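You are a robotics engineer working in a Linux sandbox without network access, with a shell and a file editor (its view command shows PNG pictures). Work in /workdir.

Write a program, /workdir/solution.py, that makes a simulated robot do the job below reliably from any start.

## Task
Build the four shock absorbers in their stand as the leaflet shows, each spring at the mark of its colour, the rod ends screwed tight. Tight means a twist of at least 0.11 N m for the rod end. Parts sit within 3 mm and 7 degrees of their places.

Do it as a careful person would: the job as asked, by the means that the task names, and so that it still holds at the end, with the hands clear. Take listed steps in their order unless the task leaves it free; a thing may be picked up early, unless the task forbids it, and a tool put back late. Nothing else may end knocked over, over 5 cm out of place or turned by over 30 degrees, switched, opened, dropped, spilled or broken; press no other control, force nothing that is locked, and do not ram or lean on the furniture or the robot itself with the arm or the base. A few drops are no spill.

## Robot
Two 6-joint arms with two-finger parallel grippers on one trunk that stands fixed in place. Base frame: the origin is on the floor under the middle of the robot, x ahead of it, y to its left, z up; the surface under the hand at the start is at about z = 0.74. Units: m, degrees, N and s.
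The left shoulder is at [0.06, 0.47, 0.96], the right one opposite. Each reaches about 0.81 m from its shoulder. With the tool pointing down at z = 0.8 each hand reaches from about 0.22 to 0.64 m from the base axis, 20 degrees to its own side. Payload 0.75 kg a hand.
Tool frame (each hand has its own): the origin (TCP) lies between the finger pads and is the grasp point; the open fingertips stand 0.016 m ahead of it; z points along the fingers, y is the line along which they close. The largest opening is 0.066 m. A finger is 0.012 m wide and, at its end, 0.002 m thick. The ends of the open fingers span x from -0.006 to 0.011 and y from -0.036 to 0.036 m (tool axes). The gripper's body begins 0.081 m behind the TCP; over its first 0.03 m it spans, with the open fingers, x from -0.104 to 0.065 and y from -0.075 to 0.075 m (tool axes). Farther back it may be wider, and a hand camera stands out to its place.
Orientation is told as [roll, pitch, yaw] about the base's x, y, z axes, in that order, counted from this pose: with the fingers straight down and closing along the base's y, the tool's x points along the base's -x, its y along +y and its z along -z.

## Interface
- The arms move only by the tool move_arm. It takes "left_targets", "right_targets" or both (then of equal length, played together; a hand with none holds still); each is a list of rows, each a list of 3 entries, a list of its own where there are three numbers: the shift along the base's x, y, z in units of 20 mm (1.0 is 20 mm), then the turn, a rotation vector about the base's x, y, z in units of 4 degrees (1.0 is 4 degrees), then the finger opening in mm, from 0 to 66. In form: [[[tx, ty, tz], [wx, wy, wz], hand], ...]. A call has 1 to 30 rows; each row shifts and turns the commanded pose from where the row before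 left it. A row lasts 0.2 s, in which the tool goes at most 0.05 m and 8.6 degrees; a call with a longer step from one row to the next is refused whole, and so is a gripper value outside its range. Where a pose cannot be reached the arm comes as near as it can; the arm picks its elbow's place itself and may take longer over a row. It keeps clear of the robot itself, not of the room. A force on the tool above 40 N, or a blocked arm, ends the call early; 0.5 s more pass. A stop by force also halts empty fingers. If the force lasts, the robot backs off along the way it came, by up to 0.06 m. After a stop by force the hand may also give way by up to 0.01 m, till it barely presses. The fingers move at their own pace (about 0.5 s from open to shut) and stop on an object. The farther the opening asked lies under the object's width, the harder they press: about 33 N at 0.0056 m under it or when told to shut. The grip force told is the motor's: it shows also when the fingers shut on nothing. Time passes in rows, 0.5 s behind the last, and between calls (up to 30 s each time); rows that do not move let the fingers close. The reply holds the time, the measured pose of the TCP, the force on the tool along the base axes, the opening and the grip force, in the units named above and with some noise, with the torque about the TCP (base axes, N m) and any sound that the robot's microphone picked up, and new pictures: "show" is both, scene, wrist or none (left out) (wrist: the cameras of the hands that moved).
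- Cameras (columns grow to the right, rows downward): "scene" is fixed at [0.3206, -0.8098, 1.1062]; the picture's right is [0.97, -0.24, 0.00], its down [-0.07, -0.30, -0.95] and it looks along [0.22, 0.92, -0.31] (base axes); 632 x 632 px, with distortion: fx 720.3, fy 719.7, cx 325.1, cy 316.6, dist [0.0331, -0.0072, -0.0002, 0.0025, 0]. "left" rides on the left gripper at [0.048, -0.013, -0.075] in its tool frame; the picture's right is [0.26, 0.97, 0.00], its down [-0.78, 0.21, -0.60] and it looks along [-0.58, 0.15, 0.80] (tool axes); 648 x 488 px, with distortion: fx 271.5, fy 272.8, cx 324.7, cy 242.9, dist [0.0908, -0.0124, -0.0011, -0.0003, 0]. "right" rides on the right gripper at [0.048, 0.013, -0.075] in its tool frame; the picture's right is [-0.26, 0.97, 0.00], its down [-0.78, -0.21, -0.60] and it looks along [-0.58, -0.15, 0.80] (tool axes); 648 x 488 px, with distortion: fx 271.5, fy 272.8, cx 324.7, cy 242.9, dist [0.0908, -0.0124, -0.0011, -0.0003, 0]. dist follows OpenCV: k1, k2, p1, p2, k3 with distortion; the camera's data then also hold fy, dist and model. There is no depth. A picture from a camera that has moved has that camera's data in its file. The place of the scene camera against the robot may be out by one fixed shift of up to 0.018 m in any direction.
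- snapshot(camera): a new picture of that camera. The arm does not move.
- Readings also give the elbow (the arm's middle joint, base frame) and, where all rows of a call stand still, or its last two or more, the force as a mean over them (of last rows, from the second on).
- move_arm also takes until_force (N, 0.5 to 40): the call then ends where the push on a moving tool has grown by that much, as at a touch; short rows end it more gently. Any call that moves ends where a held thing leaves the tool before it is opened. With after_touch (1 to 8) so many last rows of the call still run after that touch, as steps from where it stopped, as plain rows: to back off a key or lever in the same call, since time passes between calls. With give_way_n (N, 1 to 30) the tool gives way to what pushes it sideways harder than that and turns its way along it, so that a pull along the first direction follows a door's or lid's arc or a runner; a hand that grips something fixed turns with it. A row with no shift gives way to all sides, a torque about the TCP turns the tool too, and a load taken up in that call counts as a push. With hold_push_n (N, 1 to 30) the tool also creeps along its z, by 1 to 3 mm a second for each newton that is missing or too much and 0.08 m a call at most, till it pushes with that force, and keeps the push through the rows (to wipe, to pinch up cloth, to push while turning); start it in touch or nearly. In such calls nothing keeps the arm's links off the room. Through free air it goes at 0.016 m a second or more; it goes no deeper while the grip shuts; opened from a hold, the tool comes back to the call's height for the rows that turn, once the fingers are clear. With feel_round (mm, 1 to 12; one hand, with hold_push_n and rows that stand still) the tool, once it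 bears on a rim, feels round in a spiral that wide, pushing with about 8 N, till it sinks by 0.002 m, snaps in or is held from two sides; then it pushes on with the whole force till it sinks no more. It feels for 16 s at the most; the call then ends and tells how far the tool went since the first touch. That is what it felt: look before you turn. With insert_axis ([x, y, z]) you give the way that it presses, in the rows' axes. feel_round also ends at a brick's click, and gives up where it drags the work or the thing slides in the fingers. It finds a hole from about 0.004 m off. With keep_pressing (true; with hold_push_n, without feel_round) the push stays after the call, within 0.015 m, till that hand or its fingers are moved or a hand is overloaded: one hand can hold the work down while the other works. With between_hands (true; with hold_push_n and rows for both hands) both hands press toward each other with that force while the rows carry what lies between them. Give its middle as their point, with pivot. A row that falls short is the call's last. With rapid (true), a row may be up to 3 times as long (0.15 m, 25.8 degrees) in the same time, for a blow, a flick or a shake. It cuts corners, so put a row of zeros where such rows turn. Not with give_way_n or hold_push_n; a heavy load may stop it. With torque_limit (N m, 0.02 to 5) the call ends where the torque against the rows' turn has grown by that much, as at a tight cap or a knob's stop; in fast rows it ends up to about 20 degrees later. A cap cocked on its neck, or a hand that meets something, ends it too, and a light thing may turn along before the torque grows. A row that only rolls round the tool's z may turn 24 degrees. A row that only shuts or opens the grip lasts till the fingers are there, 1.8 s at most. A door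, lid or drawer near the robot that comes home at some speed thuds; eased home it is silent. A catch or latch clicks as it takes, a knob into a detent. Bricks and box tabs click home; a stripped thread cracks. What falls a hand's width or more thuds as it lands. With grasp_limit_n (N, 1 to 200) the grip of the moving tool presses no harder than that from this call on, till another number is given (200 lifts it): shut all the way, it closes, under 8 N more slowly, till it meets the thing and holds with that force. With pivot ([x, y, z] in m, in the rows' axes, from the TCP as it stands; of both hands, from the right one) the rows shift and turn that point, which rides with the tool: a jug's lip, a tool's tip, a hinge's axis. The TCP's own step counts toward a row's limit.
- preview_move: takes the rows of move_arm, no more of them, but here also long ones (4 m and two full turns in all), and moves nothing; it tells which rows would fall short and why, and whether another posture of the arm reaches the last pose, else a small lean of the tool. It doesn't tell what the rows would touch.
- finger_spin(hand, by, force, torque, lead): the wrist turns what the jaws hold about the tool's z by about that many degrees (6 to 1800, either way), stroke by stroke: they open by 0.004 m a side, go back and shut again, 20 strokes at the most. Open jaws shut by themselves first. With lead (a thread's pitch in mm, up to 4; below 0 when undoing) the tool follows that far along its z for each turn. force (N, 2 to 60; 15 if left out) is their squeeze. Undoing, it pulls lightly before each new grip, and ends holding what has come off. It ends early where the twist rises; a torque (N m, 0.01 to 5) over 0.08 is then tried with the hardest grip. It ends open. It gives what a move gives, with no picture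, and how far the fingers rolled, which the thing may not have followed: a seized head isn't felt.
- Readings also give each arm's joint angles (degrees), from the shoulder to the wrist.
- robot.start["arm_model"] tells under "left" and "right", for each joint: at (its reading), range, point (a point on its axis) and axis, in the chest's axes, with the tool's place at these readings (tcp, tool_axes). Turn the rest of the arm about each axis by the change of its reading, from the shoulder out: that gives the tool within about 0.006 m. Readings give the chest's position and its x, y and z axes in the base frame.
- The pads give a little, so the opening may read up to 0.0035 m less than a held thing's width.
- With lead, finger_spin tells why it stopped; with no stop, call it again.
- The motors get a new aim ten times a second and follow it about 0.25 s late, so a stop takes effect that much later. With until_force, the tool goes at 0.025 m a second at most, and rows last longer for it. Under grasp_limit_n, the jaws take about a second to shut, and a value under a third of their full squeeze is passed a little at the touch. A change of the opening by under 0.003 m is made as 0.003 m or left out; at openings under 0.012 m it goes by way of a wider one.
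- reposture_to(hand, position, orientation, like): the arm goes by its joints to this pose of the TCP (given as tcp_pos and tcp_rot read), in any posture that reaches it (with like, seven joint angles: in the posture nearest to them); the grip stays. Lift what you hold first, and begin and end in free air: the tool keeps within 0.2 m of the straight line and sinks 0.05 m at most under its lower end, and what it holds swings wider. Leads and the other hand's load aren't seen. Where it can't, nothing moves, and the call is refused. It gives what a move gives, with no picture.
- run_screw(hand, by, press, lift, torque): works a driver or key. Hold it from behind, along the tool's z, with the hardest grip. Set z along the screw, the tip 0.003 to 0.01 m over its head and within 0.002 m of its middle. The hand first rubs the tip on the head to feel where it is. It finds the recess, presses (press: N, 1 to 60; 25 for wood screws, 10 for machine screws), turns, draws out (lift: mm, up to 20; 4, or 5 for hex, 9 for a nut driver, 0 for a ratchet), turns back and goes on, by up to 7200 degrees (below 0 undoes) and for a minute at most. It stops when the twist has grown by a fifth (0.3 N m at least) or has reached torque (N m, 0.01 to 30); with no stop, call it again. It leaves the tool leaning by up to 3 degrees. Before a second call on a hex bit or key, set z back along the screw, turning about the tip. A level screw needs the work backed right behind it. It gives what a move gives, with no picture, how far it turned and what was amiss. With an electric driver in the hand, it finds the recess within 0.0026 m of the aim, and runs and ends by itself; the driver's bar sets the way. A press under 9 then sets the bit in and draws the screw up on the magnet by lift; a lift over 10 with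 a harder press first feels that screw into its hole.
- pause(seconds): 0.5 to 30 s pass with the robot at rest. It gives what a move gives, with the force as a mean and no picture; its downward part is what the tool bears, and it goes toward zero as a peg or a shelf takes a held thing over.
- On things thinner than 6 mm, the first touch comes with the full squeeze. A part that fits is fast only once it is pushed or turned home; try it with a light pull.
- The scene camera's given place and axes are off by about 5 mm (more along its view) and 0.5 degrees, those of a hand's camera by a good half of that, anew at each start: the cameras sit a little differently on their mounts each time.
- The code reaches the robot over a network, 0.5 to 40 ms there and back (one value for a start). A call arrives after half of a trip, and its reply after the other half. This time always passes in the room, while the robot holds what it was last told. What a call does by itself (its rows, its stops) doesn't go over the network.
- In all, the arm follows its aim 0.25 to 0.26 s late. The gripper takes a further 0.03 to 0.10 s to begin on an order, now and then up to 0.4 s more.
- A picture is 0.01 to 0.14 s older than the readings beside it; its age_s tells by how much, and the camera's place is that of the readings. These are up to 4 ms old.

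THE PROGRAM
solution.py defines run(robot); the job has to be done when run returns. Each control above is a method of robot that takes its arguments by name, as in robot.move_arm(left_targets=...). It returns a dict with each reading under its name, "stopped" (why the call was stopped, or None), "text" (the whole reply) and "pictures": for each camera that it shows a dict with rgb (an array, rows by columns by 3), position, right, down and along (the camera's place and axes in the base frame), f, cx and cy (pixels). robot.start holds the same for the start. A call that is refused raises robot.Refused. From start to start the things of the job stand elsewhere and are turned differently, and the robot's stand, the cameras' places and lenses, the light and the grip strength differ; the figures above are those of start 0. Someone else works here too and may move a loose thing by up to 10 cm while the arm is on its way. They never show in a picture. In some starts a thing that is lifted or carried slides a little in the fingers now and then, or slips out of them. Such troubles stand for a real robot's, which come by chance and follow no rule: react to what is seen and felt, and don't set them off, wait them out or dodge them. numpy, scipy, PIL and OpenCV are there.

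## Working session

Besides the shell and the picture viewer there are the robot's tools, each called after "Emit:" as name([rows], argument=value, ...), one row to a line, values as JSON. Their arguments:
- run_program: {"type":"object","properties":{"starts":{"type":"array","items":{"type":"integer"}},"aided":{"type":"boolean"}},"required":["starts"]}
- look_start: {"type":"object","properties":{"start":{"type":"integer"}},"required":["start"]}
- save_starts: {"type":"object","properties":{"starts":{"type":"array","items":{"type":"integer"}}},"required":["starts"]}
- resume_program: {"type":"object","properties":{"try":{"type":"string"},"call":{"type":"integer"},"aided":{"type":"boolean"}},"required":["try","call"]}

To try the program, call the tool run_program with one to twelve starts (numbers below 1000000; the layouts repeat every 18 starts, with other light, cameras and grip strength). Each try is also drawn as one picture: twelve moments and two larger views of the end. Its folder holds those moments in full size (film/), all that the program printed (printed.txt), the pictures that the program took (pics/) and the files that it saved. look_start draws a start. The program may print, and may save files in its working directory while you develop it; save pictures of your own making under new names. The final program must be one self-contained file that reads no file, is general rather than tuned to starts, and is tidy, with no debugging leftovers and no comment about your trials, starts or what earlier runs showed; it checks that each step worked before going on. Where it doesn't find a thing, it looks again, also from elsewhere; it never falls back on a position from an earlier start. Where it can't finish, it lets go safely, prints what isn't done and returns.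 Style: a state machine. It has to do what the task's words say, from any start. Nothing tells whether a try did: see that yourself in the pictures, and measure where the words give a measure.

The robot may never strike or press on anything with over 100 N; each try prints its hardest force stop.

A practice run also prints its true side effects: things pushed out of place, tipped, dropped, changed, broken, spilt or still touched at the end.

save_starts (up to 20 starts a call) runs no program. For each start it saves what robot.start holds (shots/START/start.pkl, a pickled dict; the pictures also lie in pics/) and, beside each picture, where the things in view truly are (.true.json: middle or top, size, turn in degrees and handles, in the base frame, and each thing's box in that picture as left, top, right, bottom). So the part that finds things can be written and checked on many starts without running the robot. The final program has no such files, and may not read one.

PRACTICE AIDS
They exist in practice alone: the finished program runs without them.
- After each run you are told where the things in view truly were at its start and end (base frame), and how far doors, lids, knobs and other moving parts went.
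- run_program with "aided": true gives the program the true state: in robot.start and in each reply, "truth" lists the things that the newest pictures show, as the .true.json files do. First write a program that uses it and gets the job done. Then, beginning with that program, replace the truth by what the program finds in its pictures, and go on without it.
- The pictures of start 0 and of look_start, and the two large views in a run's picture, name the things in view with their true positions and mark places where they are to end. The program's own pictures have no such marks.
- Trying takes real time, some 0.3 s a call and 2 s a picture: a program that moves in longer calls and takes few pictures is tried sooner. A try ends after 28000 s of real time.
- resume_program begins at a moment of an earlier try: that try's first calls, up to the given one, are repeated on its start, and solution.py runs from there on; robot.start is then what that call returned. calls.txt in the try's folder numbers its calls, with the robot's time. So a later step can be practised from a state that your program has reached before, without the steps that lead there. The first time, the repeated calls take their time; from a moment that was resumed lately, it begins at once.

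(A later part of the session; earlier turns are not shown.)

```bash
cd /workdir; cat dev/harness.py dev/common.py dev/p8.py dev/logs.py dev/e_all.py dev/e_survey.py
```

```text
# ================= development harness (not part of the final program)
import pickle, sys, types, zlib, os, time, traceback
np.set_printoptions(precision=2, suppress=True, linewidth=200)
def _register():
    m = types.ModuleType('sol'); sys.modules['sol'] = m
    for k, v in list(globals().items()):
        if isinstance(v, (type, types.FunctionType)) and getattr(v, '__module__', '') in (globals().get('__name__', 'builtins'), 'sol', 'builtins') and k[0] != '_':
            try: v.__module__ = 'sol'
            except TypeError: continue
            setattr(m, k, v)
def _slim(rep):
    o = {k: v for k, v in rep.items() if k != 'pictures'}
    o['pictures'] = {h: dict({k: v for k, v in p.items() if k != 'rgb'}, crc=zlib.crc32(np.ascontiguousarray(p['rgb']).tobytes())) for h, p in (rep.get('pictures') or {}).items()}
    return o
class Spy:
    def __init__(s, robot):
        s._r = robot; s.start = robot.start; s.Refused = robot.Refused; s.n = 0; s.last = robot.start; s.f = open('log.pkl', 'wb'); s.truth = robot.start.get('truth')
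        s.note('call', name='start', args={}, rep=_slim(robot.start))
    def note(s, kind, **d):
        pickle.dump(dict(d, kind=kind, n=s.n), s.f); s.f.flush()
    def __getattr__(s, name):
        if name.startswith('__'): raise AttributeError(name)
        def f(**k):
            rep = getattr(s._r, name)(**k); s.n += 1
            if 'clock' in rep: s.last = rep
            if rep.get('truth') is not None: s.truth = rep['truth']
            s.note('call', name=name, args=k, rep=_slim(rep)); return rep
        return f
class _P(pickle.Pickler):
    def persistent_id(s, o):
        if isinstance(o, Spy): return 'robot'
        if isinstance(o, dict) and 'pictures' in o and 'stopped' in o: return 'reply'
        if isinstance(o, View): return 'view'
        if isinstance(o, Kind): return 'kind:' + o.name
def checkpoint(spy, state, tag=''):
    os.makedirs('ck', exist_ok=True)
    with open('ck/%04d.pkl' % spy.n, 'wb') as f: _P(f).dump(state)
def restore(spy, path):
    class U(pickle.Unpickler):
        def persistent_load(s, i):
            if i.startswith('kind:'): return [k for k in globals().values() if isinstance(k, Kind) and k.name == i[5:]][0]
            return {'robot': spy, 'reply': spy.start if spy else None, 'view': None}[i]
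    if spy: spy.n = int(os.path.basename(path)[:4])
    return U(open(path, 'rb')).load()
_view = Arm.view
def _logged_view(arm, picture=None):
    v = _view(arm, picture); pic = picture or arm.reply['pictures'][arm.name]
    arm.robot.note('view', tag=TAG[0], hand=arm.name, pose=v.pose, tool=arm.tool, joints=arm.joints, mount=arm.mount, opening=arm.opening, crc=zlib.crc32(np.ascontiguousarray(pic['rgb']).tobytes()), truth=arm.reply.get('truth'))
    return v
Arm.view = _logged_view
TAG = ['']
NAMES = {'shock damper': DAMPER, 'preload collar': COLLAR, 'coil spring': SPRING, 'spring cup': CUP, 'rod end': ROD_END}
def stand_of(truth):
    d = min([t['centre'] for t in truth if 'damper' in t['name']], key=lambda c: c[1]); return np.array([d[0] * 1000 - 2.6, d[1] * 1000 - 135, 749])
def true_part(S, t):
    k = NAMES[t['name']]; c = np.array(t['centre']) * 1000 - S
    T = shift(*c) @ rz(t['yaw'] + 90) @ (ry(t['tilt']) if t['tilt'] > 30 else np.eye(4)) @ shift(0, 0, -k.height / 2)
    if t['tilt'] < 30: T[2, 3] = t['foot_top_z'][0] * 1000 - S[2]
    return Part(k, k.paints[0], T)
def plain(p): return (p.kind.name, p.paint, p.pose, p.kind.rests.index(p.rest) if p.rest in p.kind.rests else None)
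def run(robot):
    _register(); spy = Spy(robot); B = Builder(spy); S = stand_of(spy.start['truth']); rng = np.random.default_rng(int(spy.start['truth'][1]['centre'][0] * 1000))
    spy.note('stand', S=S)
    try:
        TAG[0] = 'start'
        for a in B.arms:
            if not a.find_mount(a.view()): print('nomount', a.name)
            a.reposture(PARKED)
        P = []
        for a in B.arms:
            TAG[0] = 'cal'; B.calibrate(a); TAG[0] = 'survey'
            for x, y in SURVEY_POINTS:
                v = B.look_at(a, (x, -a.sign * y, 0), 250, 0)
                if v is None: print('noview', x, y)
                else: P.append(Painting(v))
            spy.note('model', hand=a.name, model=a.model)
        B.loose = find_parts(P)
        for p in B.loose: del p.debug
        spy.note('parts', parts=[plain(p) for p in B.loose]); print([sum(p.kind is k for p in B.loose) for k in KINDS])
        picks = []
        for kind, n in zip(KINDS, (1, 1, 2, 2, 4)):
            L = [p for p in B.loose if p.kind is kind]; L.sort(key=lambda p: -int(p.rest is not kind.rests[0]) * 2 - rng.random())
            for p in L[:n]:
                r = p.rest; turns = TURNS[::2] if r.standing else np.array([0.])
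                pose = p.pose if r.standing else rz(0) @ p.pose
                if kind is SPRING and not r.standing:
                    ax = p.pose[:3, 2]; pose = rz(np.degrees(np.arctan2(ax[1], ax[0]))) @ ry(90); pose[:3, 3] = p.pose[:3, 3]
                T = (pose @ rz(turns))[:, None] @ r.grasps; best = []
                for a in B.arms:
                    c, q = rate_poses(a, T, (0, 15, 35), kind.width + 16, B.obstacles(p)); c = c + rng.random(c.shape) * 3 + 3 * (T[..., 2, 2] < -0.96); i = np.unravel_index(np.argmin(c), c.shape); best.append((c[i], a.name, a, q[i], p))
                best = min(best, key=lambda b: b[0])
                if np.isfinite(best[0]): picks.append(best)
                else: print('nopick', kind.name, p.middle)
        for c, _, a, q, p in sorted(picks, key=lambda b: b[1], reverse=True):
            TAG[0] = 'hover ' + p.kind.name; a.asked = p.kind.width + 16; B.look_from(a, q); spy.note('target', part=plain(p))
    except Exception: print(traceback.format_exc()[-300:])
import glob, pickle, zlib, json, os, sys
import numpy as np
from PIL import Image
exec(open('/workdir/dev/core_loader.py').read())
def records(run):
    f = open(run + '/log.pkl', 'rb'); o = []
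    while True:
        try: o.append(pickle.load(f))
        except Exception: return o
_idx = {}
def picture(run, crc):
    if run not in _idx:
        c = run + '/crc.json'
        if not os.path.exists(c):
            json.dump({zlib.crc32(np.array(Image.open(p).convert('RGB')).tobytes()): p for p in glob.glob(run + '/pics/*.png')}, open(c, 'w'))
        _idx[run] = json.load(open(c))
    p = _idx[run][str(crc)]; d = json.load(open(p[:-3] + 'json')); d['rgb'] = np.array(Image.open(p).convert('RGB')); return d
def view_of(run, r):
    return View(picture(run, r['crc']), r['pose'], [s.at(r['pose'] @ inverse(r['mount'])) for s in finger_solids(r['opening'])])
def views(run, word=''):
    return [r for r in records(run) if r['kind'] == 'view' and word in r['tag']]
def sheet(ims, cols, name='/tmp/a.png'):
    h = max(i.shape[0] for i in ims); w = max(i.shape[1] for i in ims); ims = [np.pad(i, ((0, h - i.shape[0]), (0, w - i.shape[1]), (0, 0))) for i in ims]
    ims += [ims[0] * 0] * (-len(ims) % cols)
    Image.fromarray(np.vstack([np.hstack(ims[i:i + cols]) for i in range(0, len(ims), cols)]).astype('u1')).save(name)
def bright(rgb, g=0.7): return (255 * (np.clip(rgb, 0, 255) / 255.) ** g).astype('u1')
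def label(im, t):
    im = np.ascontiguousarray(im); cv2.putText(im, t, (3, 14), 0, .5, (0, 255, 0), 1); return im
def crop(v, P, half, size=400, pts=None, g=0.7):
    """upright perspective crop around a world point, half width in mm"""
    P = np.array(P, float); f = unit(P - v.eye); a = unit(np.cross(f, UP)); b = np.cross(f, a); t = np.linspace(-half, half, size)
    uv = v.project(P + a * t[None, :, None] + b * t[:, None, None]).astype('f4')
    im = bright(cv2.remap(v.rgb, uv[..., 0], uv[..., 1], cv2.INTER_CUBIC), g)
    for Q, col in pts or []:
        if not len(Q): continue
        d = np.atleast_2d(Q) - v.eye; d = d / (d @ f)[:, None] * length(P - v.eye)
        for x, y in zip(d @ a, d @ b): cv2.circle(im, (int(round((x + half) / 2 / half * (size - 1) * 16)), int(round((y + half) / 2 / half * (size - 1) * 16))), 14, col, -1, cv2.LINE_AA, 4)
    return im
def flat(v, T, half, z0, z1, res=0.1, g=0.7, grid=5):
    """picture laid on the plane through a part's axis that faces the camera"""
    e = carry(inverse(T), v.eye); a = unit(np.array([-e[1], e[0], 0])); u = np.arange(-half, half, res); w = np.arange(z1, z0, -res)
    uv = v.project(carry(T, (a * u[None, :, None] + UP * w[:, None, None]).reshape(-1, 3))).reshape(len(w), len(u), 2).astype('f4')
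    im = bright(cv2.remap(v.rgb, uv[..., 0], uv[..., 1], cv2.INTER_CUBIC), g)
    for k in range(int(np.ceil(z0 / grid)) * grid, int(z1), grid):
        y = int(round((z1 - k) / res)); im[y - 1:y, ::4] = (0, 255, 0); cv2.putText(im, str(k), (0, y - 2), 0, .4, (0, 255, 0))
    for k in range(-int(half // grid) * grid, int(half), grid): im[::4, int(round((k + half) / res))] = (0, 255, 0)
    return im
__name__='x'
exec(open('/workdir/dev/e_survey.py').read())
NAMES = {'shock damper': DAMPER, 'preload collar': COLLAR, 'coil spring': SPRING, 'spring cup': CUP, 'rod end': ROD_END}
def truths(run):
    R=records(run); S=[r for r in R if r['kind']=='stand'][0]['S']; V=[r for r in R if r['kind']=='view' and r['tag']=='survey']
    return [(NAMES[t['name']],np.array(t['centre'])*1000-S,t) for t in V[-1]['truth'] if t['name'] in NAMES]
def job(run):
    t=time.time(); P=[Painting(view_of(run,r)) for r in views(run,'survey')]; F=find_parts(P); out=[run[-3:]+' %.0fs'%(time.time()-t)+str([sum(p.kind is k for p in F) for k in KINDS])]; ims=[]; errs=[]; used=set()
    for k,c,t in truths(run):
        L=[p for p in F if p.kind is k]; p=min(L,key=lambda p:length(carry(p.pose,(0,0,k.height/2))-c)); e=carry(p.pose,(0,0,k.height/2))-c
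        if length(e)>20:
            out.append('MISS %s %s tilt %s'%(k.name,c.round(),t['tilt']))
            vs=sorted([q for q in P if q.view.shows(c[None]).all()],key=lambda q:length(q.view.eye-c))
            ims+=[label(crop(q.view,c,45,240),run[-3:]+' miss') for q in vs[:2]]
            continue
        used.add(id(p)); errs.append(length(e))
        if length(e)>6 or abs(p.tilt-t['tilt'])>12: out.append('OFF %s %s %s tilt %.0f/%s'%(k.name,c.round(),e,p.tilt,t['tilt'])); ims.append(label(show(p.debug[3].view,p),run[-3:]+' off'))
    for p in F:
        if p.debug[0]<0.8 or (id(p) not in used and p.kind is not ROD_END):
            out.append('LOW %s %s %s'%(p.kind.name,p.middle.round(),np.array(p.debug[:3]))); ims.append(label(show(p.debug[3].view,p),run[-3:]+' '+p.kind.name))
    out[0]+=' err %.1f max %.1f'%(np.mean(errs),max(errs))
    pickle.dump([(p.kind.name,p.paint,p.pose,p.kind.rests.index(p.rest)) for p in F],open(run+'/found.pkl','wb'))
    return out,ims
runs=[r for r in sorted(glob.glob('/workdir/runs/03[34]_start*')) if len(sys.argv)<2 or r[-3:] in sys.argv[1:]]
import multiprocessing as mp
_m.job=job; job.__module__='sol'
ims=[]
for out,im in mp.Pool(2).imap(job,runs): print(' | '.join(out)); ims+=im
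if ims: sheet(ims[:32],8)
exec(open('/workdir/dev/logs.py').read())
import time
def outline_pts(v,p):
    return p.kind.shape.outline(carry(inverse(p.pose),v.eye),ANY).at(p.pose).points
def show(v,p,size=240):
    return crop(v,carry(p.pose,(0,0,p.kind.height/2)),max(22,p.kind.height*.6),size,[(outline_pts(v,p),(0,255,0))])
if __name__=='__main__':
    run=sys.argv[1]; t=time.time()
    P=[Painting(view_of(run,r)) for r in views(run,'survey')]; print(time.time()-t)
    F=find_parts(P); print(time.time()-t)
    ims=[]
    for p in sorted(F,key=lambda p:KINDS.index(p.kind)):
        print(p.kind.name,p.paint,p.rest.tilt,p.middle,'tilt %.0f'%p.tilt,np.array(p.debug[:3]))
        ims.append(label(show(p.debug[3].view,p),p.kind.name))
    sheet(ims,7)
```

View /workdir/start0/pics/000_scene.png

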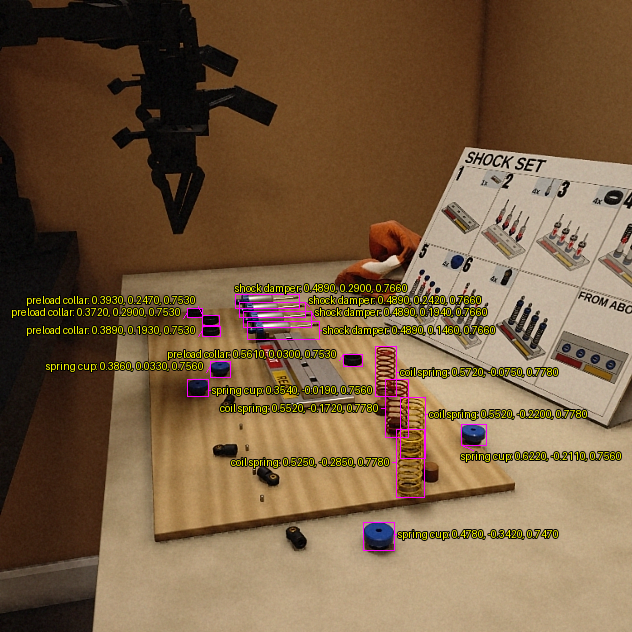

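```bash
cd /workdir; cat dev/p6.py dev/p7.py dev/rodlib.py dev/core_loader.py; ls runs/031_start2 runs/030*; ls shots | head
```

```text
def run(robot):
    _register(); spy = Spy(robot); a = Arm(spy, 'right', np.eye(4)); l = Arm(spy, 'left', np.eye(4))
    l.reposture(PARK['left']); a.reposture(np.array([45, 10, 90, 0, 80, 0.]))
    T0 = links(1, a.command)[3]; out = []; rng = np.random.default_rng(0); n = 0
    def rows(P):
        return [[(s[:3] / 20).tolist(), (s[3:] / 4).tolist(), 66] for s in gap(P[:-1], P[1:])]
    while n < 70:
        R = hanging(rng.uniform(-20, 100), rng.choice([0, 20, 40, 60, 75]), rng.uniform(-180, 180)); z = rng.choice([765, 790, 830, 870])
        A = shift(420, rng.uniform(-330, 0), z) @ R; B = shift(-400, 0, 0) @ A
        path = joints_for(1, np.array([nudged(A, gap(A, B) * t) for t in np.linspace(0, .6, 10)]))
        if not a.can_reach(path).all() or abs(np.diff(path, axis=0)).max() > 25: continue
        P = links(1, np.linspace(a.command, path[0], 12))[3]
        P = np.concatenate([P, [B]])
        try: r = spy.preview_move(right_targets=rows(P))
        except robot.Refused as e: print('ref', e); n += 1; continue
        out.append((A, B, r['text'])); n += 1
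        if n < 4: print(r)
    pickle.dump(out, open('prev.pkl', 'wb'))
RESUME = '/workdir/runs/022_start2/ck/0097.pkl'
def stage(st, spy, L, R, ck):
    y = SLOTS[2]; a = L; C0 = shift(0, 1.3, 0) @ st.C; tip = (0.5, 0, 28.9); fresh(st, a, 'own')
    for off in ((4, 0), (0, 4), (-3, 0), (0, -3), (2.3, 0), (0, 2.3), (-1.7, 0), (0, -1.7), (1.2, 0), (0, 1.2)):
        C = shift(*off, 0) @ C0
        a.land(lifted(C, 3), tip, 0.3); e = carry(a.tool, tip) - carry(C0, tip)
        a.sink(8, 1.5); e2 = carry(a.tool, tip) - carry(C0, tip); rod(st, a, '%s -> %s' % (e.round(1), e2.round(1)))
        a.sink(-8, 2); a.slide(lifted(C, 6), 3)
        c, t = near(st, spy, 'damper', (0, y, 60))
        if c[2] > 64: print('lifted', c); break
def rod(st, a, tag):
    L = things(st, a.robot, 'rod end'); p = a.tool[:3, 3]
    if L:
        c, t = min(L, key=lambda o: length(o[0] - p)); d, u = near(st, a.robot, 'damper', p)
        print(tag, 'rod', c, 't', t['tilt'], 'y', t['yaw'], '| damper', d, u['tilt'], u['yaw'], 'w %.1f' % a.opening, *[a.reply[k] for k in a.reply if 'sound' in k or 'hear' in k])
        return c, t
    print(tag, 'no rod end in truth', len(a.robot.truth))
def turn(a, deg, dz=0, **k):
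    n = int(np.ceil(abs(deg) / 8))
    d = a.model.joints(lifted(a.tool, dz)) - a.model.joints(a.tool); d[5] += a.sign * deg
    a.play(a.command + np.linspace(0, 1, n + 1)[:, None] * d, 1, **k)
def extra(r): return [l for l in r['text'].split('\n') if not l.startswith(('left_', 'right_', 'chest', 'clock'))]
import glob as _g
exec(compile(''.join(open(f).read() for f in sorted(_g.glob('/workdir/src/[0-9]*.py'))), '/tmp/core.py', 'exec'))
open('/tmp/core.py', 'w').write(''.join(open(f).read() for f in sorted(_g.glob('/workdir/src/[0-9]*.py'))))
np.set_printoptions(precision=2, suppress=True, linewidth=200)
import types as _t, sys as _s
_m = _t.ModuleType('sol'); _m.__dict__.update({k: v for k, v in globals().items() if isinstance(v, type)}); _s.modules['sol'] = _m
runs/030_start2:
calls.txt
ck
film
film.png
log.pkl
pics
printed.txt
solution.py

runs/031_start2:
calls.txt
ck
crc.json
film
film.png
log.pkl
pics
printed.txt
solution.py
0
1
10
11
12
13
14
15
16
17
```

```bash
cd /workdir; sed -n '/^TAG = /,$p' runs/031_start2/solution.py | tail -n +2 | cut -c1-260; cat runs/031_start2/printed.txt | cut -c1-200 | head -60
```

```text
collar right 3.3 33 1 [-109.4  105.     4.5]
hover t=124 n=52 r p=[-118.45   97.59   58.54] err=[-2.49  1.13  1.03  0.21 -0.14  0.61] w=40.0 f=0.0 | collar [-109.4  105.     4. ] tilt 0 yaw 14.0
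down t=130 n=56 r p=[-115.31   96.9    15.16] err=[ 0.64  0.45  2.65  0.35 -0.07 -0.12] w=40.0 f=0.0
grip t=132 n=57 r p=[-112.14   97.25   15.23] w=24.0 f=13.0
shut t=133 n=58 r p=[-112.14   97.25   15.23] err=[ 3.81  0.8   2.72  0.57 -0.26 -0.22] w=24.0 f=12.8 | collar [-107.4  104.     5. ] tilt 1 yaw 16.0
up t=135 n=59 r p=[-114.88   95.84   60.55] w=24.0 f=12.5 | collar [-110.4  102.    50. ] tilt 1 yaw 16.0
CK picked 59;   truth damper [ 0.6 24.  62. ] t0 y-90.0 [ 10. 115.]; collar [ -1.4  22.  117. ] t1 y1.0 [112. 122.];
CK collar near 65;   shortfalls 1.8 2.1 1.4 1.5 1.7 1.9 1.7 2.0 2.3 2.3 1.2 2.5 3.2 4.8 went 79.2
  truth damper [-0.4 22.  63. ] t2 y-90.0 [ 10. 116.]; collar [-0.4 23.  37. ] t1 y2.0 [33. 42.];
  sight collar done True [-0.54 -0.35  0.25 -0.03 -0.02 -0.04]
  truth damper [ 0.6 24.  62. ] t0 y-90.0 [ 10. 115.]; collar [ 0.6 24.  36. ] t0 y2.0 [32. 41.];
CK collar 88; spring right 0.5 25 0 [ 78.6 -53.   29. ]
hover t=191 n=89 r p=[ 76.73 -52.41 108.82] err=[-1.33  1.53  1.09  0.19  0.03  0.23] w=40.0 f=0.1 | spring [ 78.6 -53.   29. ] tilt 0 yaw -107.0
down t=197 n=93 r p=[ 77.82 -54.82  62.4 ] err=[-0.24 -0.88 -0.33 -0.15  0.35 -0.1 ] w=40.0 f=0.1
grip t=199 n=94 r p=[ 77.63 -55.23  60.93] w=22.8 f=9.0
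shut t=200 n=95 r p=[ 77.63 -55.23  60.93] err=[-0.43 -1.29 -1.81 -0.27  0.53 -0.26] w=22.8 f=9.0 | spring [ 78.6 -53.   29. ] tilt 1 yaw -108.0
up t=202 n=96 r p=[ 79.33 -54.77 110.28] w=22.8 f=9.0 | spring [ 80.6 -53.   79. ] tilt 0 yaw -108.0
CK picked 96;   truth damper [ 0.6 24.  62. ] t0 y-90.0 [ 10. 115.]; spring [  0.6  26.  148. ] t1 y-92.0 [118. 177.]; collar [ 0.6 24.  36. ] t0 y2.0 [32. 41.];
CK spring near 103;   shortfalls -0.4 0.1 0.7 0.2 0.5 0.7 0.6 1.2 0.3 -1.6 0.7 1.1 0.8 6.5 went 77.5
  truth damper [ 0.6 25.  63. ] t2 y-90.0 [ 10. 116.]; spring [ 1.6 26.  70. ] t2 y-93.0 [ 41. 100.]; collar [ 0.6 24.  37. ] t2 y1.0 [32. 42.];
  sight spring done True [-0.76 -0.3   0.11  0.05 -0.12 -0.13]
  truth damper [ 0.6 24.  62. ] t0 y-90.0 [ 10. 115.]; spring [ 0.6 25.  70. ] t0 y-93.0 [41. 99.]; collar [ 0.6 24.  36. ] t0 y1.0 [32. 41.];
CK spring 126; cup left 3.6 33 1 [-109.4 -105.     7. ]
hover t=258 n=127 l p=[-107.21  -94.96   63.43] err=[-0.6  -0.37  0.92 -0.29 -0.12  0.12] w=39.6 f=0.0 | cup [-109.4 -105.     7. ] tilt 0 yaw 4.0
down t=263 n=130 l p=[-105.49  -94.98   19.01] err=[ 1.12 -0.38  1.5  -0.35 -0.07 -0.15] w=39.6 f=0.0
grip t=265 n=131 l p=[-104.27  -95.66   18.27] w=24.1 f=16.2
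shut t=266 n=132 l p=[-104.17  -95.76   18.27] err=[ 2.44 -1.16  0.77 -0.46 -0.12  0.1 ] w=24.1 f=16.2 | cup [-107.4 -106.     7. ] tilt 0 yaw 3.0
up t=268 n=133 l p=[-105.    -93.97   66.19] w=24.1 f=16.1 | cup [-107.4 -104.    55. ] tilt 0 yaw 3.0
CK picked 133;   truth damper [ 0.6 24.  62. ] t0 y-90.0 [ 10. 115.]; spring [ 0.6 25.  70. ] t0 y-93.0 [41. 99.]; cup [ -0.4  24.  122. ] t1 y10.0 [115. 129.]; collar [ 0.6 24.  36. ] t0 y1.0 [32. 41
CK cup near 140;   shortfalls 0.9 1.7 0.2 0.9 1.1 1.0 1.4 2.1 5.1 went 21.9
  truth damper [ 0.6 24.  63. ] t1 y-90.0 [ 10. 115.]; spring [ 0.6 24.  70. ] t1 y-93.0 [41. 99.]; cup [  0.6  23.  100. ] t1 y11.0 [ 93. 107.]; collar [ 0.6 24.  37. ] t1 y1.0 [32. 41.];
  sight cup done True [-0.79 -0.14  0.67 -0.09  0.   -0.17]
  truth damper [ 0.6 24.  62. ] t0 y-90.0 [ 10. 115.]; spring [ 0.6 25.  70. ] t0 y-93.0 [41. 99.]; cup [  0.6  24.  100. ] t0 y11.0 [ 93. 107.]; collar [ 0.6 24.  36. ] t0 y1.0 [32. 41.];
CK cup 158; CK end 158; 
```

```bash
cd /workdir; for r in 026 027 028 029; do echo "== $r"; sed -n '/^RESUME = /,$p' runs/${r}_start2/solution.py | tail -n 32 | cut -c1-240 | grep -v '^#' | tail -n 28; done | tail -n 90; cat runs/028_start2/printed.txt | cut -c1-180 | head -50
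```

```text
== 026
RESUME = '/workdir/runs/023_start2/ck/0109.pkl'
TILT = 11; W = 9.0
def mz(a): return np.dot(a.reply[a.name + '_moment'], links(a.sign, a.joints)[3][:3, 2])
def stage(st, spy, L, R, ck):
    a = L; y = SLOTS[2]; a.relax(); a.grip(22); a.slide(lifted(a.tool, 16), 6, rest=1, picture=True); rod(st, a, 'off')
    E = np.array([0.3, y, 129]); T = shift(*E) @ hanging(-49, TILT) @ shift(0, 0, -11.5)
    q = a.model.joints(T); T = T @ rz(-(165 - q[5])); print(q, a.model.joints(T))
    a.follow(a.paced(np.linspace(a.joints, a.model.joints(lifted(T, 16)), 30))); a.land(lifted(T, 13), (0, 0, 11.5)); a.sink(a.tool[2, 3] - T[2, 3], 3); a.relax()
    def tell2(tag): rod(st, a, tag + ' t=%.0f e=%s mz=%.2f' % (a.reply['clock'], (carry(a.tool, (0, 0, 11.5)) - E).round(1), mz(a)))
    fresh(st, R, 'side'); fresh(st, a, 'own'); tell2('fork'); ck('fork')
    for k in range(7):
        a.grip(W); a.play(a.command[None], 1); a.roll(165); 
        if k == 0: fresh(st, R, 'side'); fresh(st, a, 'own')
        a.roll(165); tell2('s%d' % k); ck('s')
        a.grip(22); a.roll(-330)
        if k == 4: break
    fresh(st, R, 'side'); fresh(st, a, 'own'); tell2('end')
== 027
RESUME = '/workdir/runs/026_start2/ck/0121.pkl'
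W = 9.5
def mz(a): return np.dot(a.reply[a.name + '_moment'], links(a.sign, a.joints)[3][:3, 2])
def stage(st, spy, L, R, ck):
    a = L; y = SLOTS[2]; E = np.array([0.3, y, 129]); fresh(st, a, 'own')
    def tell2(tag): rod(st, a, tag + ' t=%.0f e=%s mz=%.2f f=%.0f' % (a.reply['clock'], (carry(a.tool, (0, 0, 11.5)) - E).round(1), mz(a), a.reply['left_gripper_force']))
    for k in range(5):
        a.grip(0, 10); 
        if k == 0: tell2('shut')
        a.grip(W); a.play(a.command[None], 1)
        for j in range(3):
            a.roll(110)
            if k == 0: tell2(' ')
        tell2('s%d' % k); ck('s')
        a.grip(22); a.roll(-330)
    fresh(st, R, 'side'); fresh(st, a, 'own'); tell2('end')
== 028
RESUME = '/workdir/runs/026_start2/ck/0121.pkl'
def mz(a): return np.dot(a.reply[a.name + '_moment'], links(a.sign, a.joints)[3][:3, 2])
def stage(st, spy, L, R, ck):
    a = L; y = SLOTS[2]; E = np.array([0.3, y, 129]); fresh(st, a, 'own')
    def tell2(tag): rod(st, a, tag + ' t=%.0f e=%s mz=%.2f f=%.0f' % (a.reply['clock'], (carry(a.tool, (0, 0, 11.5)) - E).round(1), mz(a), a.reply['left_gripper_force']))
    a.roll(25)
    for k in range(11):
        a.grip(0, 9); a.roll(180); tell2('s%d' % k); ck('s')
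        if a.opening > 9: break
        a.grip(20); a.roll(-180)
    fresh(st, R, 'side'); fresh(st, a, 'own'); tell2('end')
== 029
RESUME = '/workdir/runs/028_start2/ck/0169.pkl'
def mz(a): return np.dot(a.reply[a.name + '_moment'], links(a.sign, a.joints)[3][:3, 2])
def stage(st, spy, L, R, ck):
    a = L; y = SLOTS[2]; E = np.array([0.3, y, 125]); fresh(st, a, 'own')
    T = a.tool; T[:3, 3] += E - carry(T, (0, 0, 11.5))
    a.slide(lifted(T, 14), 4); a.land(lifted(T, 11), (0, 0, 11.5)); a.sink(a.tool[2, 3] - T[2, 3], 3); a.relax(); a.roll(-3); ck('recentred')
    print((carry(a.tool, (0, 0, 11.5)) - E).round(1))
    a.grip(0, 200); q0 = a.joints[5]; c0 = a.command[5]
    for k in range(30):
        a.roll(10, rest=3); c, t = near(st, spy, 'rod end', E); d, u = near(st, spy, 'damper', E)
        print('%d lag%.1f m%.2f w%.1f f%.0f r%d d%d t%d z%d' % (10 * k + 10, (a.joints[5] - q0) - (a.command[5] - c0), mz(a), a.opening, a.reply['left_gripper_force'], t['yaw'], u['yaw'], u['tilt'], d[2]), *[l for l in extra(a.reply) if 'me
        if k == 17: ck('half')
    print(extra(a.reply), [t for t in spy.truth if 'stand' in t['name']])
s0 t=244 e=[-0.9 -1.8  2.8] mz=-0.08 f=10 rod [ -0.4  22.  123. ] t 1 y 92.0 | damper [ 0.6 23.  63. ] 1 -94.0 w 6.8
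CK s 125; s1 t=251 e=[-2.7 -4.9  3.7] mz=-0.02 f=25 rod [ -1.4  18.  123. ] t 4 y -88.0 | damper [-0.4 21.  63. ] 4 -93.0 w 6.2
CK s 129; s2 t=258 e=[-2.  -3.9  3.7] mz=-0.08 f=21 rod [ -1.4  19.  122. ] t 3 y 92.0 | damper [-0.4 22.  63. ] 3 -93.0 w 6.3
CK s 133; s3 t=265 e=[-1.5 -3.9  5. ] mz=-0.12 f=24 rod [ -0.4  19.  122. ] t 3 y -88.0 | damper [ 0.6 22.  63. ] 3 -94.0 w 6.0
CK s 137; s4 t=272 e=[-0.9 -3.9  4.9] mz=-0.01 f=24 rod [  0.6  19.  122. ] t 3 y 92.0 | damper [ 0.6 22.  63. ] 3 -94.0 w 6.0
CK s 141; s5 t=279 e=[-1.  -3.3  4.9] mz=-0.12 f=24 rod [ -0.4  19.  121. ] t 3 y -88.0 | damper [ 0.6 22.  63. ] 3 -94.0 w 6.0
CK s 145; s6 t=286 e=[-1.1 -3.8  4.4] mz=-0.05 f=25 rod [ -0.4  19.  121. ] t 3 y 92.0 | damper [ 0.6 22.  63. ] 3 -94.0 w 6.0
CK s 149; s7 t=293 e=[ 1.  -2.   5.3] mz=0.04 f=12 rod [  1.6  20.  121. ] t 2 y -88.0 | damper [ 1.6 22.  63. ] 2 -94.0 w 6.4
CK s 153; s8 t=299 e=[ 1.1 -2.2  5.3] mz=0.02 f=11 rod [  1.6  20.  120. ] t 2 y 92.0 | damper [ 1.6 22.  63. ] 2 -94.0 w 6.3
CK s 157; s9 t=307 e=[ 1.5 -2.   5.2] mz=0.06 f=10 rod [  2.6  20.  120. ] t 2 y -88.0 | damper [ 1.6 22.  63. ] 2 -94.0 w 6.4
CK s 161; s10 t=314 e=[ 0.7 -1.3  4.8] mz=-0.09 f=10 rod [  1.6  21.  119. ] t 2 y 92.0 | damper [ 1.6 23.  63. ] 2 -94.0 w 6.4
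CK s 165; end t=319 e=[ 1.1 -1.6  4.8] mz=0.04 f=0 rod [  0.6  24.  119. ] t 0 y 93.0 | damper [ 0.6 24.  62. ] 0 -93.0 w 20.4
CK end 169; 
```

```bash
cd /workdir; tail -n 48 runs/031_start2/solution.py | cut -c1-300; echo ------; cat runs/029_start2/printed.txt | cut -c1-120 | head -40; echo; cat dev/probe.py | cut -c1-260 | head -70
```

```text
def world_balls(st, but=None):
    return np.vstack([FIXED_BALLS] + [p.balls for p in st.parts if p is not but])
def plan(st, arm, part, goal, grasps, rise, same_turn=False, show=False):
    B = world_balls(st, part); best = (np.inf,)
    for g in grasps:
        A = part.pose @ rz(TURNS) @ g.tool; C = goal @ rz(TURNS) @ g.tool
        ca, qa = rate_poses(arm, A, (0, 15, 35, 60), part.kind.width + 16, B); ca[abs(A[:, 2, 1]) > 0.6] = np.inf
        cb, qb = rate_poses(arm, C, np.linspace(0, rise, 5), part.kind.width + 10, B)
        tot = ca[:, None] + cb[None] + g.cost + np.nan_to_num(abs(qa[:, None] - qb[None]).max(-1)) / 150
        if same_turn: tot[(TURNS[:, None] - TURNS[None]) % 180 != 0] = np.inf
        i, j = np.unravel_index(np.argmin(tot), tot.shape)
        if show: print('  g', g.slant, g.camera_above, '%.1f' % tot[i, j], TURNS[i], TURNS[j], qa[i].round(), qb[j].round())
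        if tot[i, j] < best[0]: best = (tot[i, j], g, A[i], C[j])
    return best
def other(st, a): return st.arms['right' if a.name == 'left' else 'left']
def lower(st, a, depth, step, word):
    """sink in steps until blocked"""
    out = []; z0 = a.tool[2, 3]; c = 0
    while c < depth:
        a.sink(step, 2); c += step; out.append('%.1f' % (c - (z0 - a.tool[2, 3])))
        if c - (z0 - a.tool[2, 3]) > 4: break
    print('  shortfalls', *out, 'went %.1f' % (z0 - a.tool[2, 3]))
def leave(st, a, opening, back=30):
    a.grip(opening); a.play(a.command[None], 2)
    T = a.tool; a.slide(T @ shift(0, 0, -back), 8, gain=0); a.slide(lifted(a.tool, max(10, 150 - a.tool[2, 3])), 25, gain=0)
def truths(st, spy, y):
    print('  truth', *['%s %s t%s y%s %s;' % (t['name'].split()[-1], np.array(t['centre']) * 1000 - st.S, t['tilt'], t['yaw'], (np.array(t['foot_top_z']) * 1000 - 749).round()) for t in spy.truth if length((np.array(t['centre']) * 1000 - st.S - [0, y, 0])[:2]) < 20 and 'stand' not in t['name']])
def best_plan(st, kind, goal, grasps, rise, parts=None):
    O = [(plan(st, a, p, goal, grasps, rise), a, p) for p in parts or st.parts if p.kind is kind and p.slot is None and p.tilt < 5 for a in st.arms.values()]
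    (c, g, A, C), a, p = min(O, key=lambda o: o[0][0]); print(kind.name, a.name, '%.1f' % c, g.slant, g.camera_above, p.middle); return a, p, g, A, C
def look_at(st, o, y, z, tag):
    watch(st, o, (0, y, z), 75 * o.sign, 55, 200); fresh(st, o, tag, True); truths(st, o.robot, y)
RESUME = '/workdir/runs/017_start2/ck/0050.pkl'
def stage(st, spy, L, R, ck):
    y = SLOTS[2]; C = st.C
    for p in st.parts: p.kind = {k.name: k for k in KINDS.values()}[p.kind.name]
    st.p.pose = shift(0, y, 9.5)
    for kind, seat, entry, gr, force in ((COLLAR, 31, 116, [Grasp(4, s, u, 13) for s in (25, 33, 40) for u in (0, 1)], 15),
                                 (SPRING, 40, 116, [Grasp(50, s, u, 12) for s in (25, 33, 40) for u in (0, 1)], 10),
                                 (CUP, 92, 116, [Grasp(9, s, u, 13) for s in (25, 33, 40) for u in (0, 1)], 15)):
        goal = shift(0, y, seat); B = st.p.kind.balls
        a, p, g, A, C = best_plan(st, kind, goal, gr, entry - seat + 8); o = other(st, a)
        pick(st, a, A, kind.name, 40, force); ck('picked'); tip = inverse(g.tool)[:3, 3]
        T = lifted(C, entry - seat + 10); travel(a, T, 170, rest=1); T = lifted(C, entry - seat); a.slide(T, 5); a.land(T, tip)
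        fresh(st, a, kind.name + ' near'); truths(st, spy, y); st.cur = (a.name, g, C, tip); ck(kind.name + ' near')
        lower(st, a, entry - seat + 8, 6 if kind is not CUP else 3, kind.name); fresh(st, a, kind.name + ' in'); truths(st, spy, y)
        leave(st, a, 36, 20); park(a); p.pose = goal; p.slot = 2
        look_at(st, R, y, 70, kind.name + ' done'); park(R); ck(kind.name)
------
CK recentred 177; [ 0.1 -0.3 -0.6]
10 lag1.0 m-0.18 w6.4 f33 r85 d-92 t3 z63; 20 lag0.9 m-0.04 w6.5 f33 r75 d-91 t4 z63; 30 lag0.6 m-0.17 w6.8 f33 r65 d-91
  File "solution.py", line 1020, in stage
    a.roll(10, rest=3); c, t = near(st, spy, 'rod end', E); d, u = near(st, spy, 'damper', E)
    ~~~~~~^^^^^^^^^^^^
  File "solution.py", line 610, in roll
    self.send([[[0, 0, 0], turn.tolist(), self.asked]] * count + [[[0, 0, 0], [0, 0, 0], self.asked]] * rest,
    ~~~~~~~~~^^^^^^^^^^^^^^^^^^^^^^^^^^^^^^^^^^^^^^^^^^^^^^^^^^^^^^^^^^^^^^^^^^^^^^^^^^^^^^^^^^^^^^^^^^^^^^^^
              give_way_n=30, **options)
              ^^^^^^^^^^^^^^^^^^^^^^^^^
  File "solution.py", line 545, in send
    raise Blocked(self.reply["stopped"])
sol.Blocked: stopped in row 3 (left hand): the held thing left the tool; the commanded pose is now the measured one

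CK end 203; 

class P: pass
def shot(st, arm, tag):
    v = arm.view(); pic = arm.reply['pictures'][arm.name]
    arm.robot.note('view', tag=tag, hand=arm.name, pose=v.pose, tool=arm.tool, mount=arm.mount, opening=arm.opening, crc=zlib.crc32(np.ascontiguousarray(pic['rgb']).tobytes()), S=st.S, truth=arm.reply.get('truth'))
    return v
def fresh(st, arm, tag, sight=False):
    arm.play(arm.command[None], 1, True); v = shot(st, arm, tag)
    if sight:
        p0 = v.pose.copy(); ok = sight_stand(arm, v, Fit(np.eye(4), [3, 3, 3, 1, 1, 1]), (5, 3, 2, 2)); print('  sight', tag, ok, gap(p0, v.pose))
        if ok: shot(st, arm, tag + '+')
    return v
def things(st, spy, word):
    return [(np.array(t['centre']) * 1000 - st.S, t) for t in spy.truth if word in t['name']]
def near(st, spy, word, p):
    L = things(st, spy, word)
    return min(L, key=lambda a: length(a[0] - p)) if L else (np.full(3, np.nan), dict(tilt=None, yaw=None))
def tell(st, arm, tag, word=None, goal=None):
    r = arm.reply; s = '%s t=%.0f n=%d %s p=%s' % (tag, r['clock'], arm.robot.n, arm.name[0], arm.tool[:3, 3])
    if goal is not None: s += ' err=%s' % gap(goal, arm.tool)
    s += ' w=%.1f f=%.1f' % (arm.opening, r[arm.name + '_gripper_force'])
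    if word:
        c, t = near(st, arm.robot, word, arm.tool[:3, 3]); s += ' | %s %s tilt %s yaw %s' % (word, c, t['tilt'], t['yaw'])
    print(s + ''.join(' [%s: %s]' % (k, r[k]) for k in r if 'sound' in k or 'reach' in k or 'hear' in k))
def jgo(arm, T, **k):
    q = arm.model.joints(T); assert arm.can_reach(q), ('unreachable', q)
    arm.follow(arm.paced(np.linspace(arm.joints, q, 40)), **k)
def lifted(T, dz): return shift(0, 0, dz) @ T
def travel(arm, T, z=150, **k):
    A = arm.tool; A2 = lifted(A, max(0, z - A[2, 3])); B = lifted(T, max(0, z - T[2, 3]))
    path = np.vstack([arm.straight(A2), np.linspace(arm.model.joints(A2), arm.model.joints(B), 40), arm.straight(T, B)])
    assert not np.isnan(path).any(), 'unreachable'
    arm.follow(arm.paced(path), **k)
PARK = {'left': np.array([-10, 0, 95, 0, 80, 0.]), 'right': np.array([-10, 0, 95, 0, 80, 0.])}
def park(arm):
    A = arm.tool; A2 = lifted(A, max(0, 150 - A[2, 3]))
    arm.follow(arm.paced(np.vstack([arm.straight(A2), np.linspace(arm.model.joints(A2), PARK[arm.name], 40)])))
def setup(spy):
    st = P(); d = min([t['centre'] for t in spy.start['truth'] if 'damper' in t['name']], key=lambda c: c[1])
    st.S = np.array([d[0] * 1000 - 2.6, d[1] * 1000 - 135, 749]); st.parts = [true_part(st, t) for t in spy.start['truth']]
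    st.arms = {h: Arm(spy, h, shift(*-st.S)) for h in ('left', 'right')}
    for a in st.arms.values():
        print('mount', a.find_mount(a.view())); a.reposture(PARK[a.name])
    for a in st.arms.values():
        s = a.sign
        for k, (az, tilt, roll, d) in enumerate(((30, 10, 0, 260), (65, 35, -30, 230), (10, 40, 30, 200), (40, 25, 60, 220), (45, 20, -70, 200))):
            R = hanging(s * az, tilt, s * roll); T = R.copy(); T[:3, 3] = -R[:3, :3] @ (a.mount[:3, 3] + d * unit(np.array([-0.25, -0.1 * s, 1])))
            jgo(a, T, rest=2, picture=True); v = shot(st, a, 'cal'); G = search_labels(v, 50, np.arange(-6, 7, 3))[1] if k < 1 else np.eye(4)
            p0 = v.pose.copy(); ok = sight_stand(a, v, Fit(G, [8, 8, 20, 6, 6, 3] if k < 1 else [5, 5, 5, 2, 2, 2]), (10, 8, 6, 4, 2.5, 2)); print('cal', ok, '%.1f' % length(gap(p0, v.pose)[:3]), end=' ')
        park(a)
    return st
def watch(st, arm, point, az, tilt=35, d=190):
    R = hanging(az, tilt); T = R.copy(); T[:3, 3] = np.array(point) - R[:3, :3] @ (arm.mount[:3, 3] + d * unit(np.array([-0.28, -0.1 * arm.sign, 1])))
    travel(arm, T, rest=1)
def grasp_in_part(height, beta, depth=11, roll=0):
    """tool pose in the part's frame"""
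    return shift(0, 0, height) @ hanging(0, beta, roll) @ shift(-3.5, 0, -depth)
def pick(st, a, T, word, opening, force, back=None):
    a.asked = opening; H = lifted(T, 45)
    travel(a, H, rest=1, picture=True); shot(st, a, word + ' hover'); tell(st, a, 'hover', word, H)
    a.slide(lifted(T, 14), 12); a.land(lifted(T, 12), (4, 0, 12), 0.6); a.sink(a.tool[2, 3] - T[2, 3], 3); tell(st, a, 'down', None, T)
    a.grip(0, force); tell(st, a, 'grip'); a.play(a.command[None], 2, True); shot(st, a, word + ' shut'); tell(st, a, 'shut', word, T)
    a.slide(lifted(T, 50), 12, rest=1, picture=True); shot(st, a, word + ' up'); tell(st, a, 'up', word)
def run(robot):
    _register(); spy = Spy(robot)
    st = restore(spy, RESUME) if RESUME else setup(spy)
    def ck(tag): checkpoint(spy, st); print('CK', tag, spy.n, end='; ')
    if not RESUME: ck('setup')
    try: stage(st, spy, st.arms['left'], st.arms['right'], ck)
    except Exception: print(traceback.format_exc()[-700:])
    ck('end')
```

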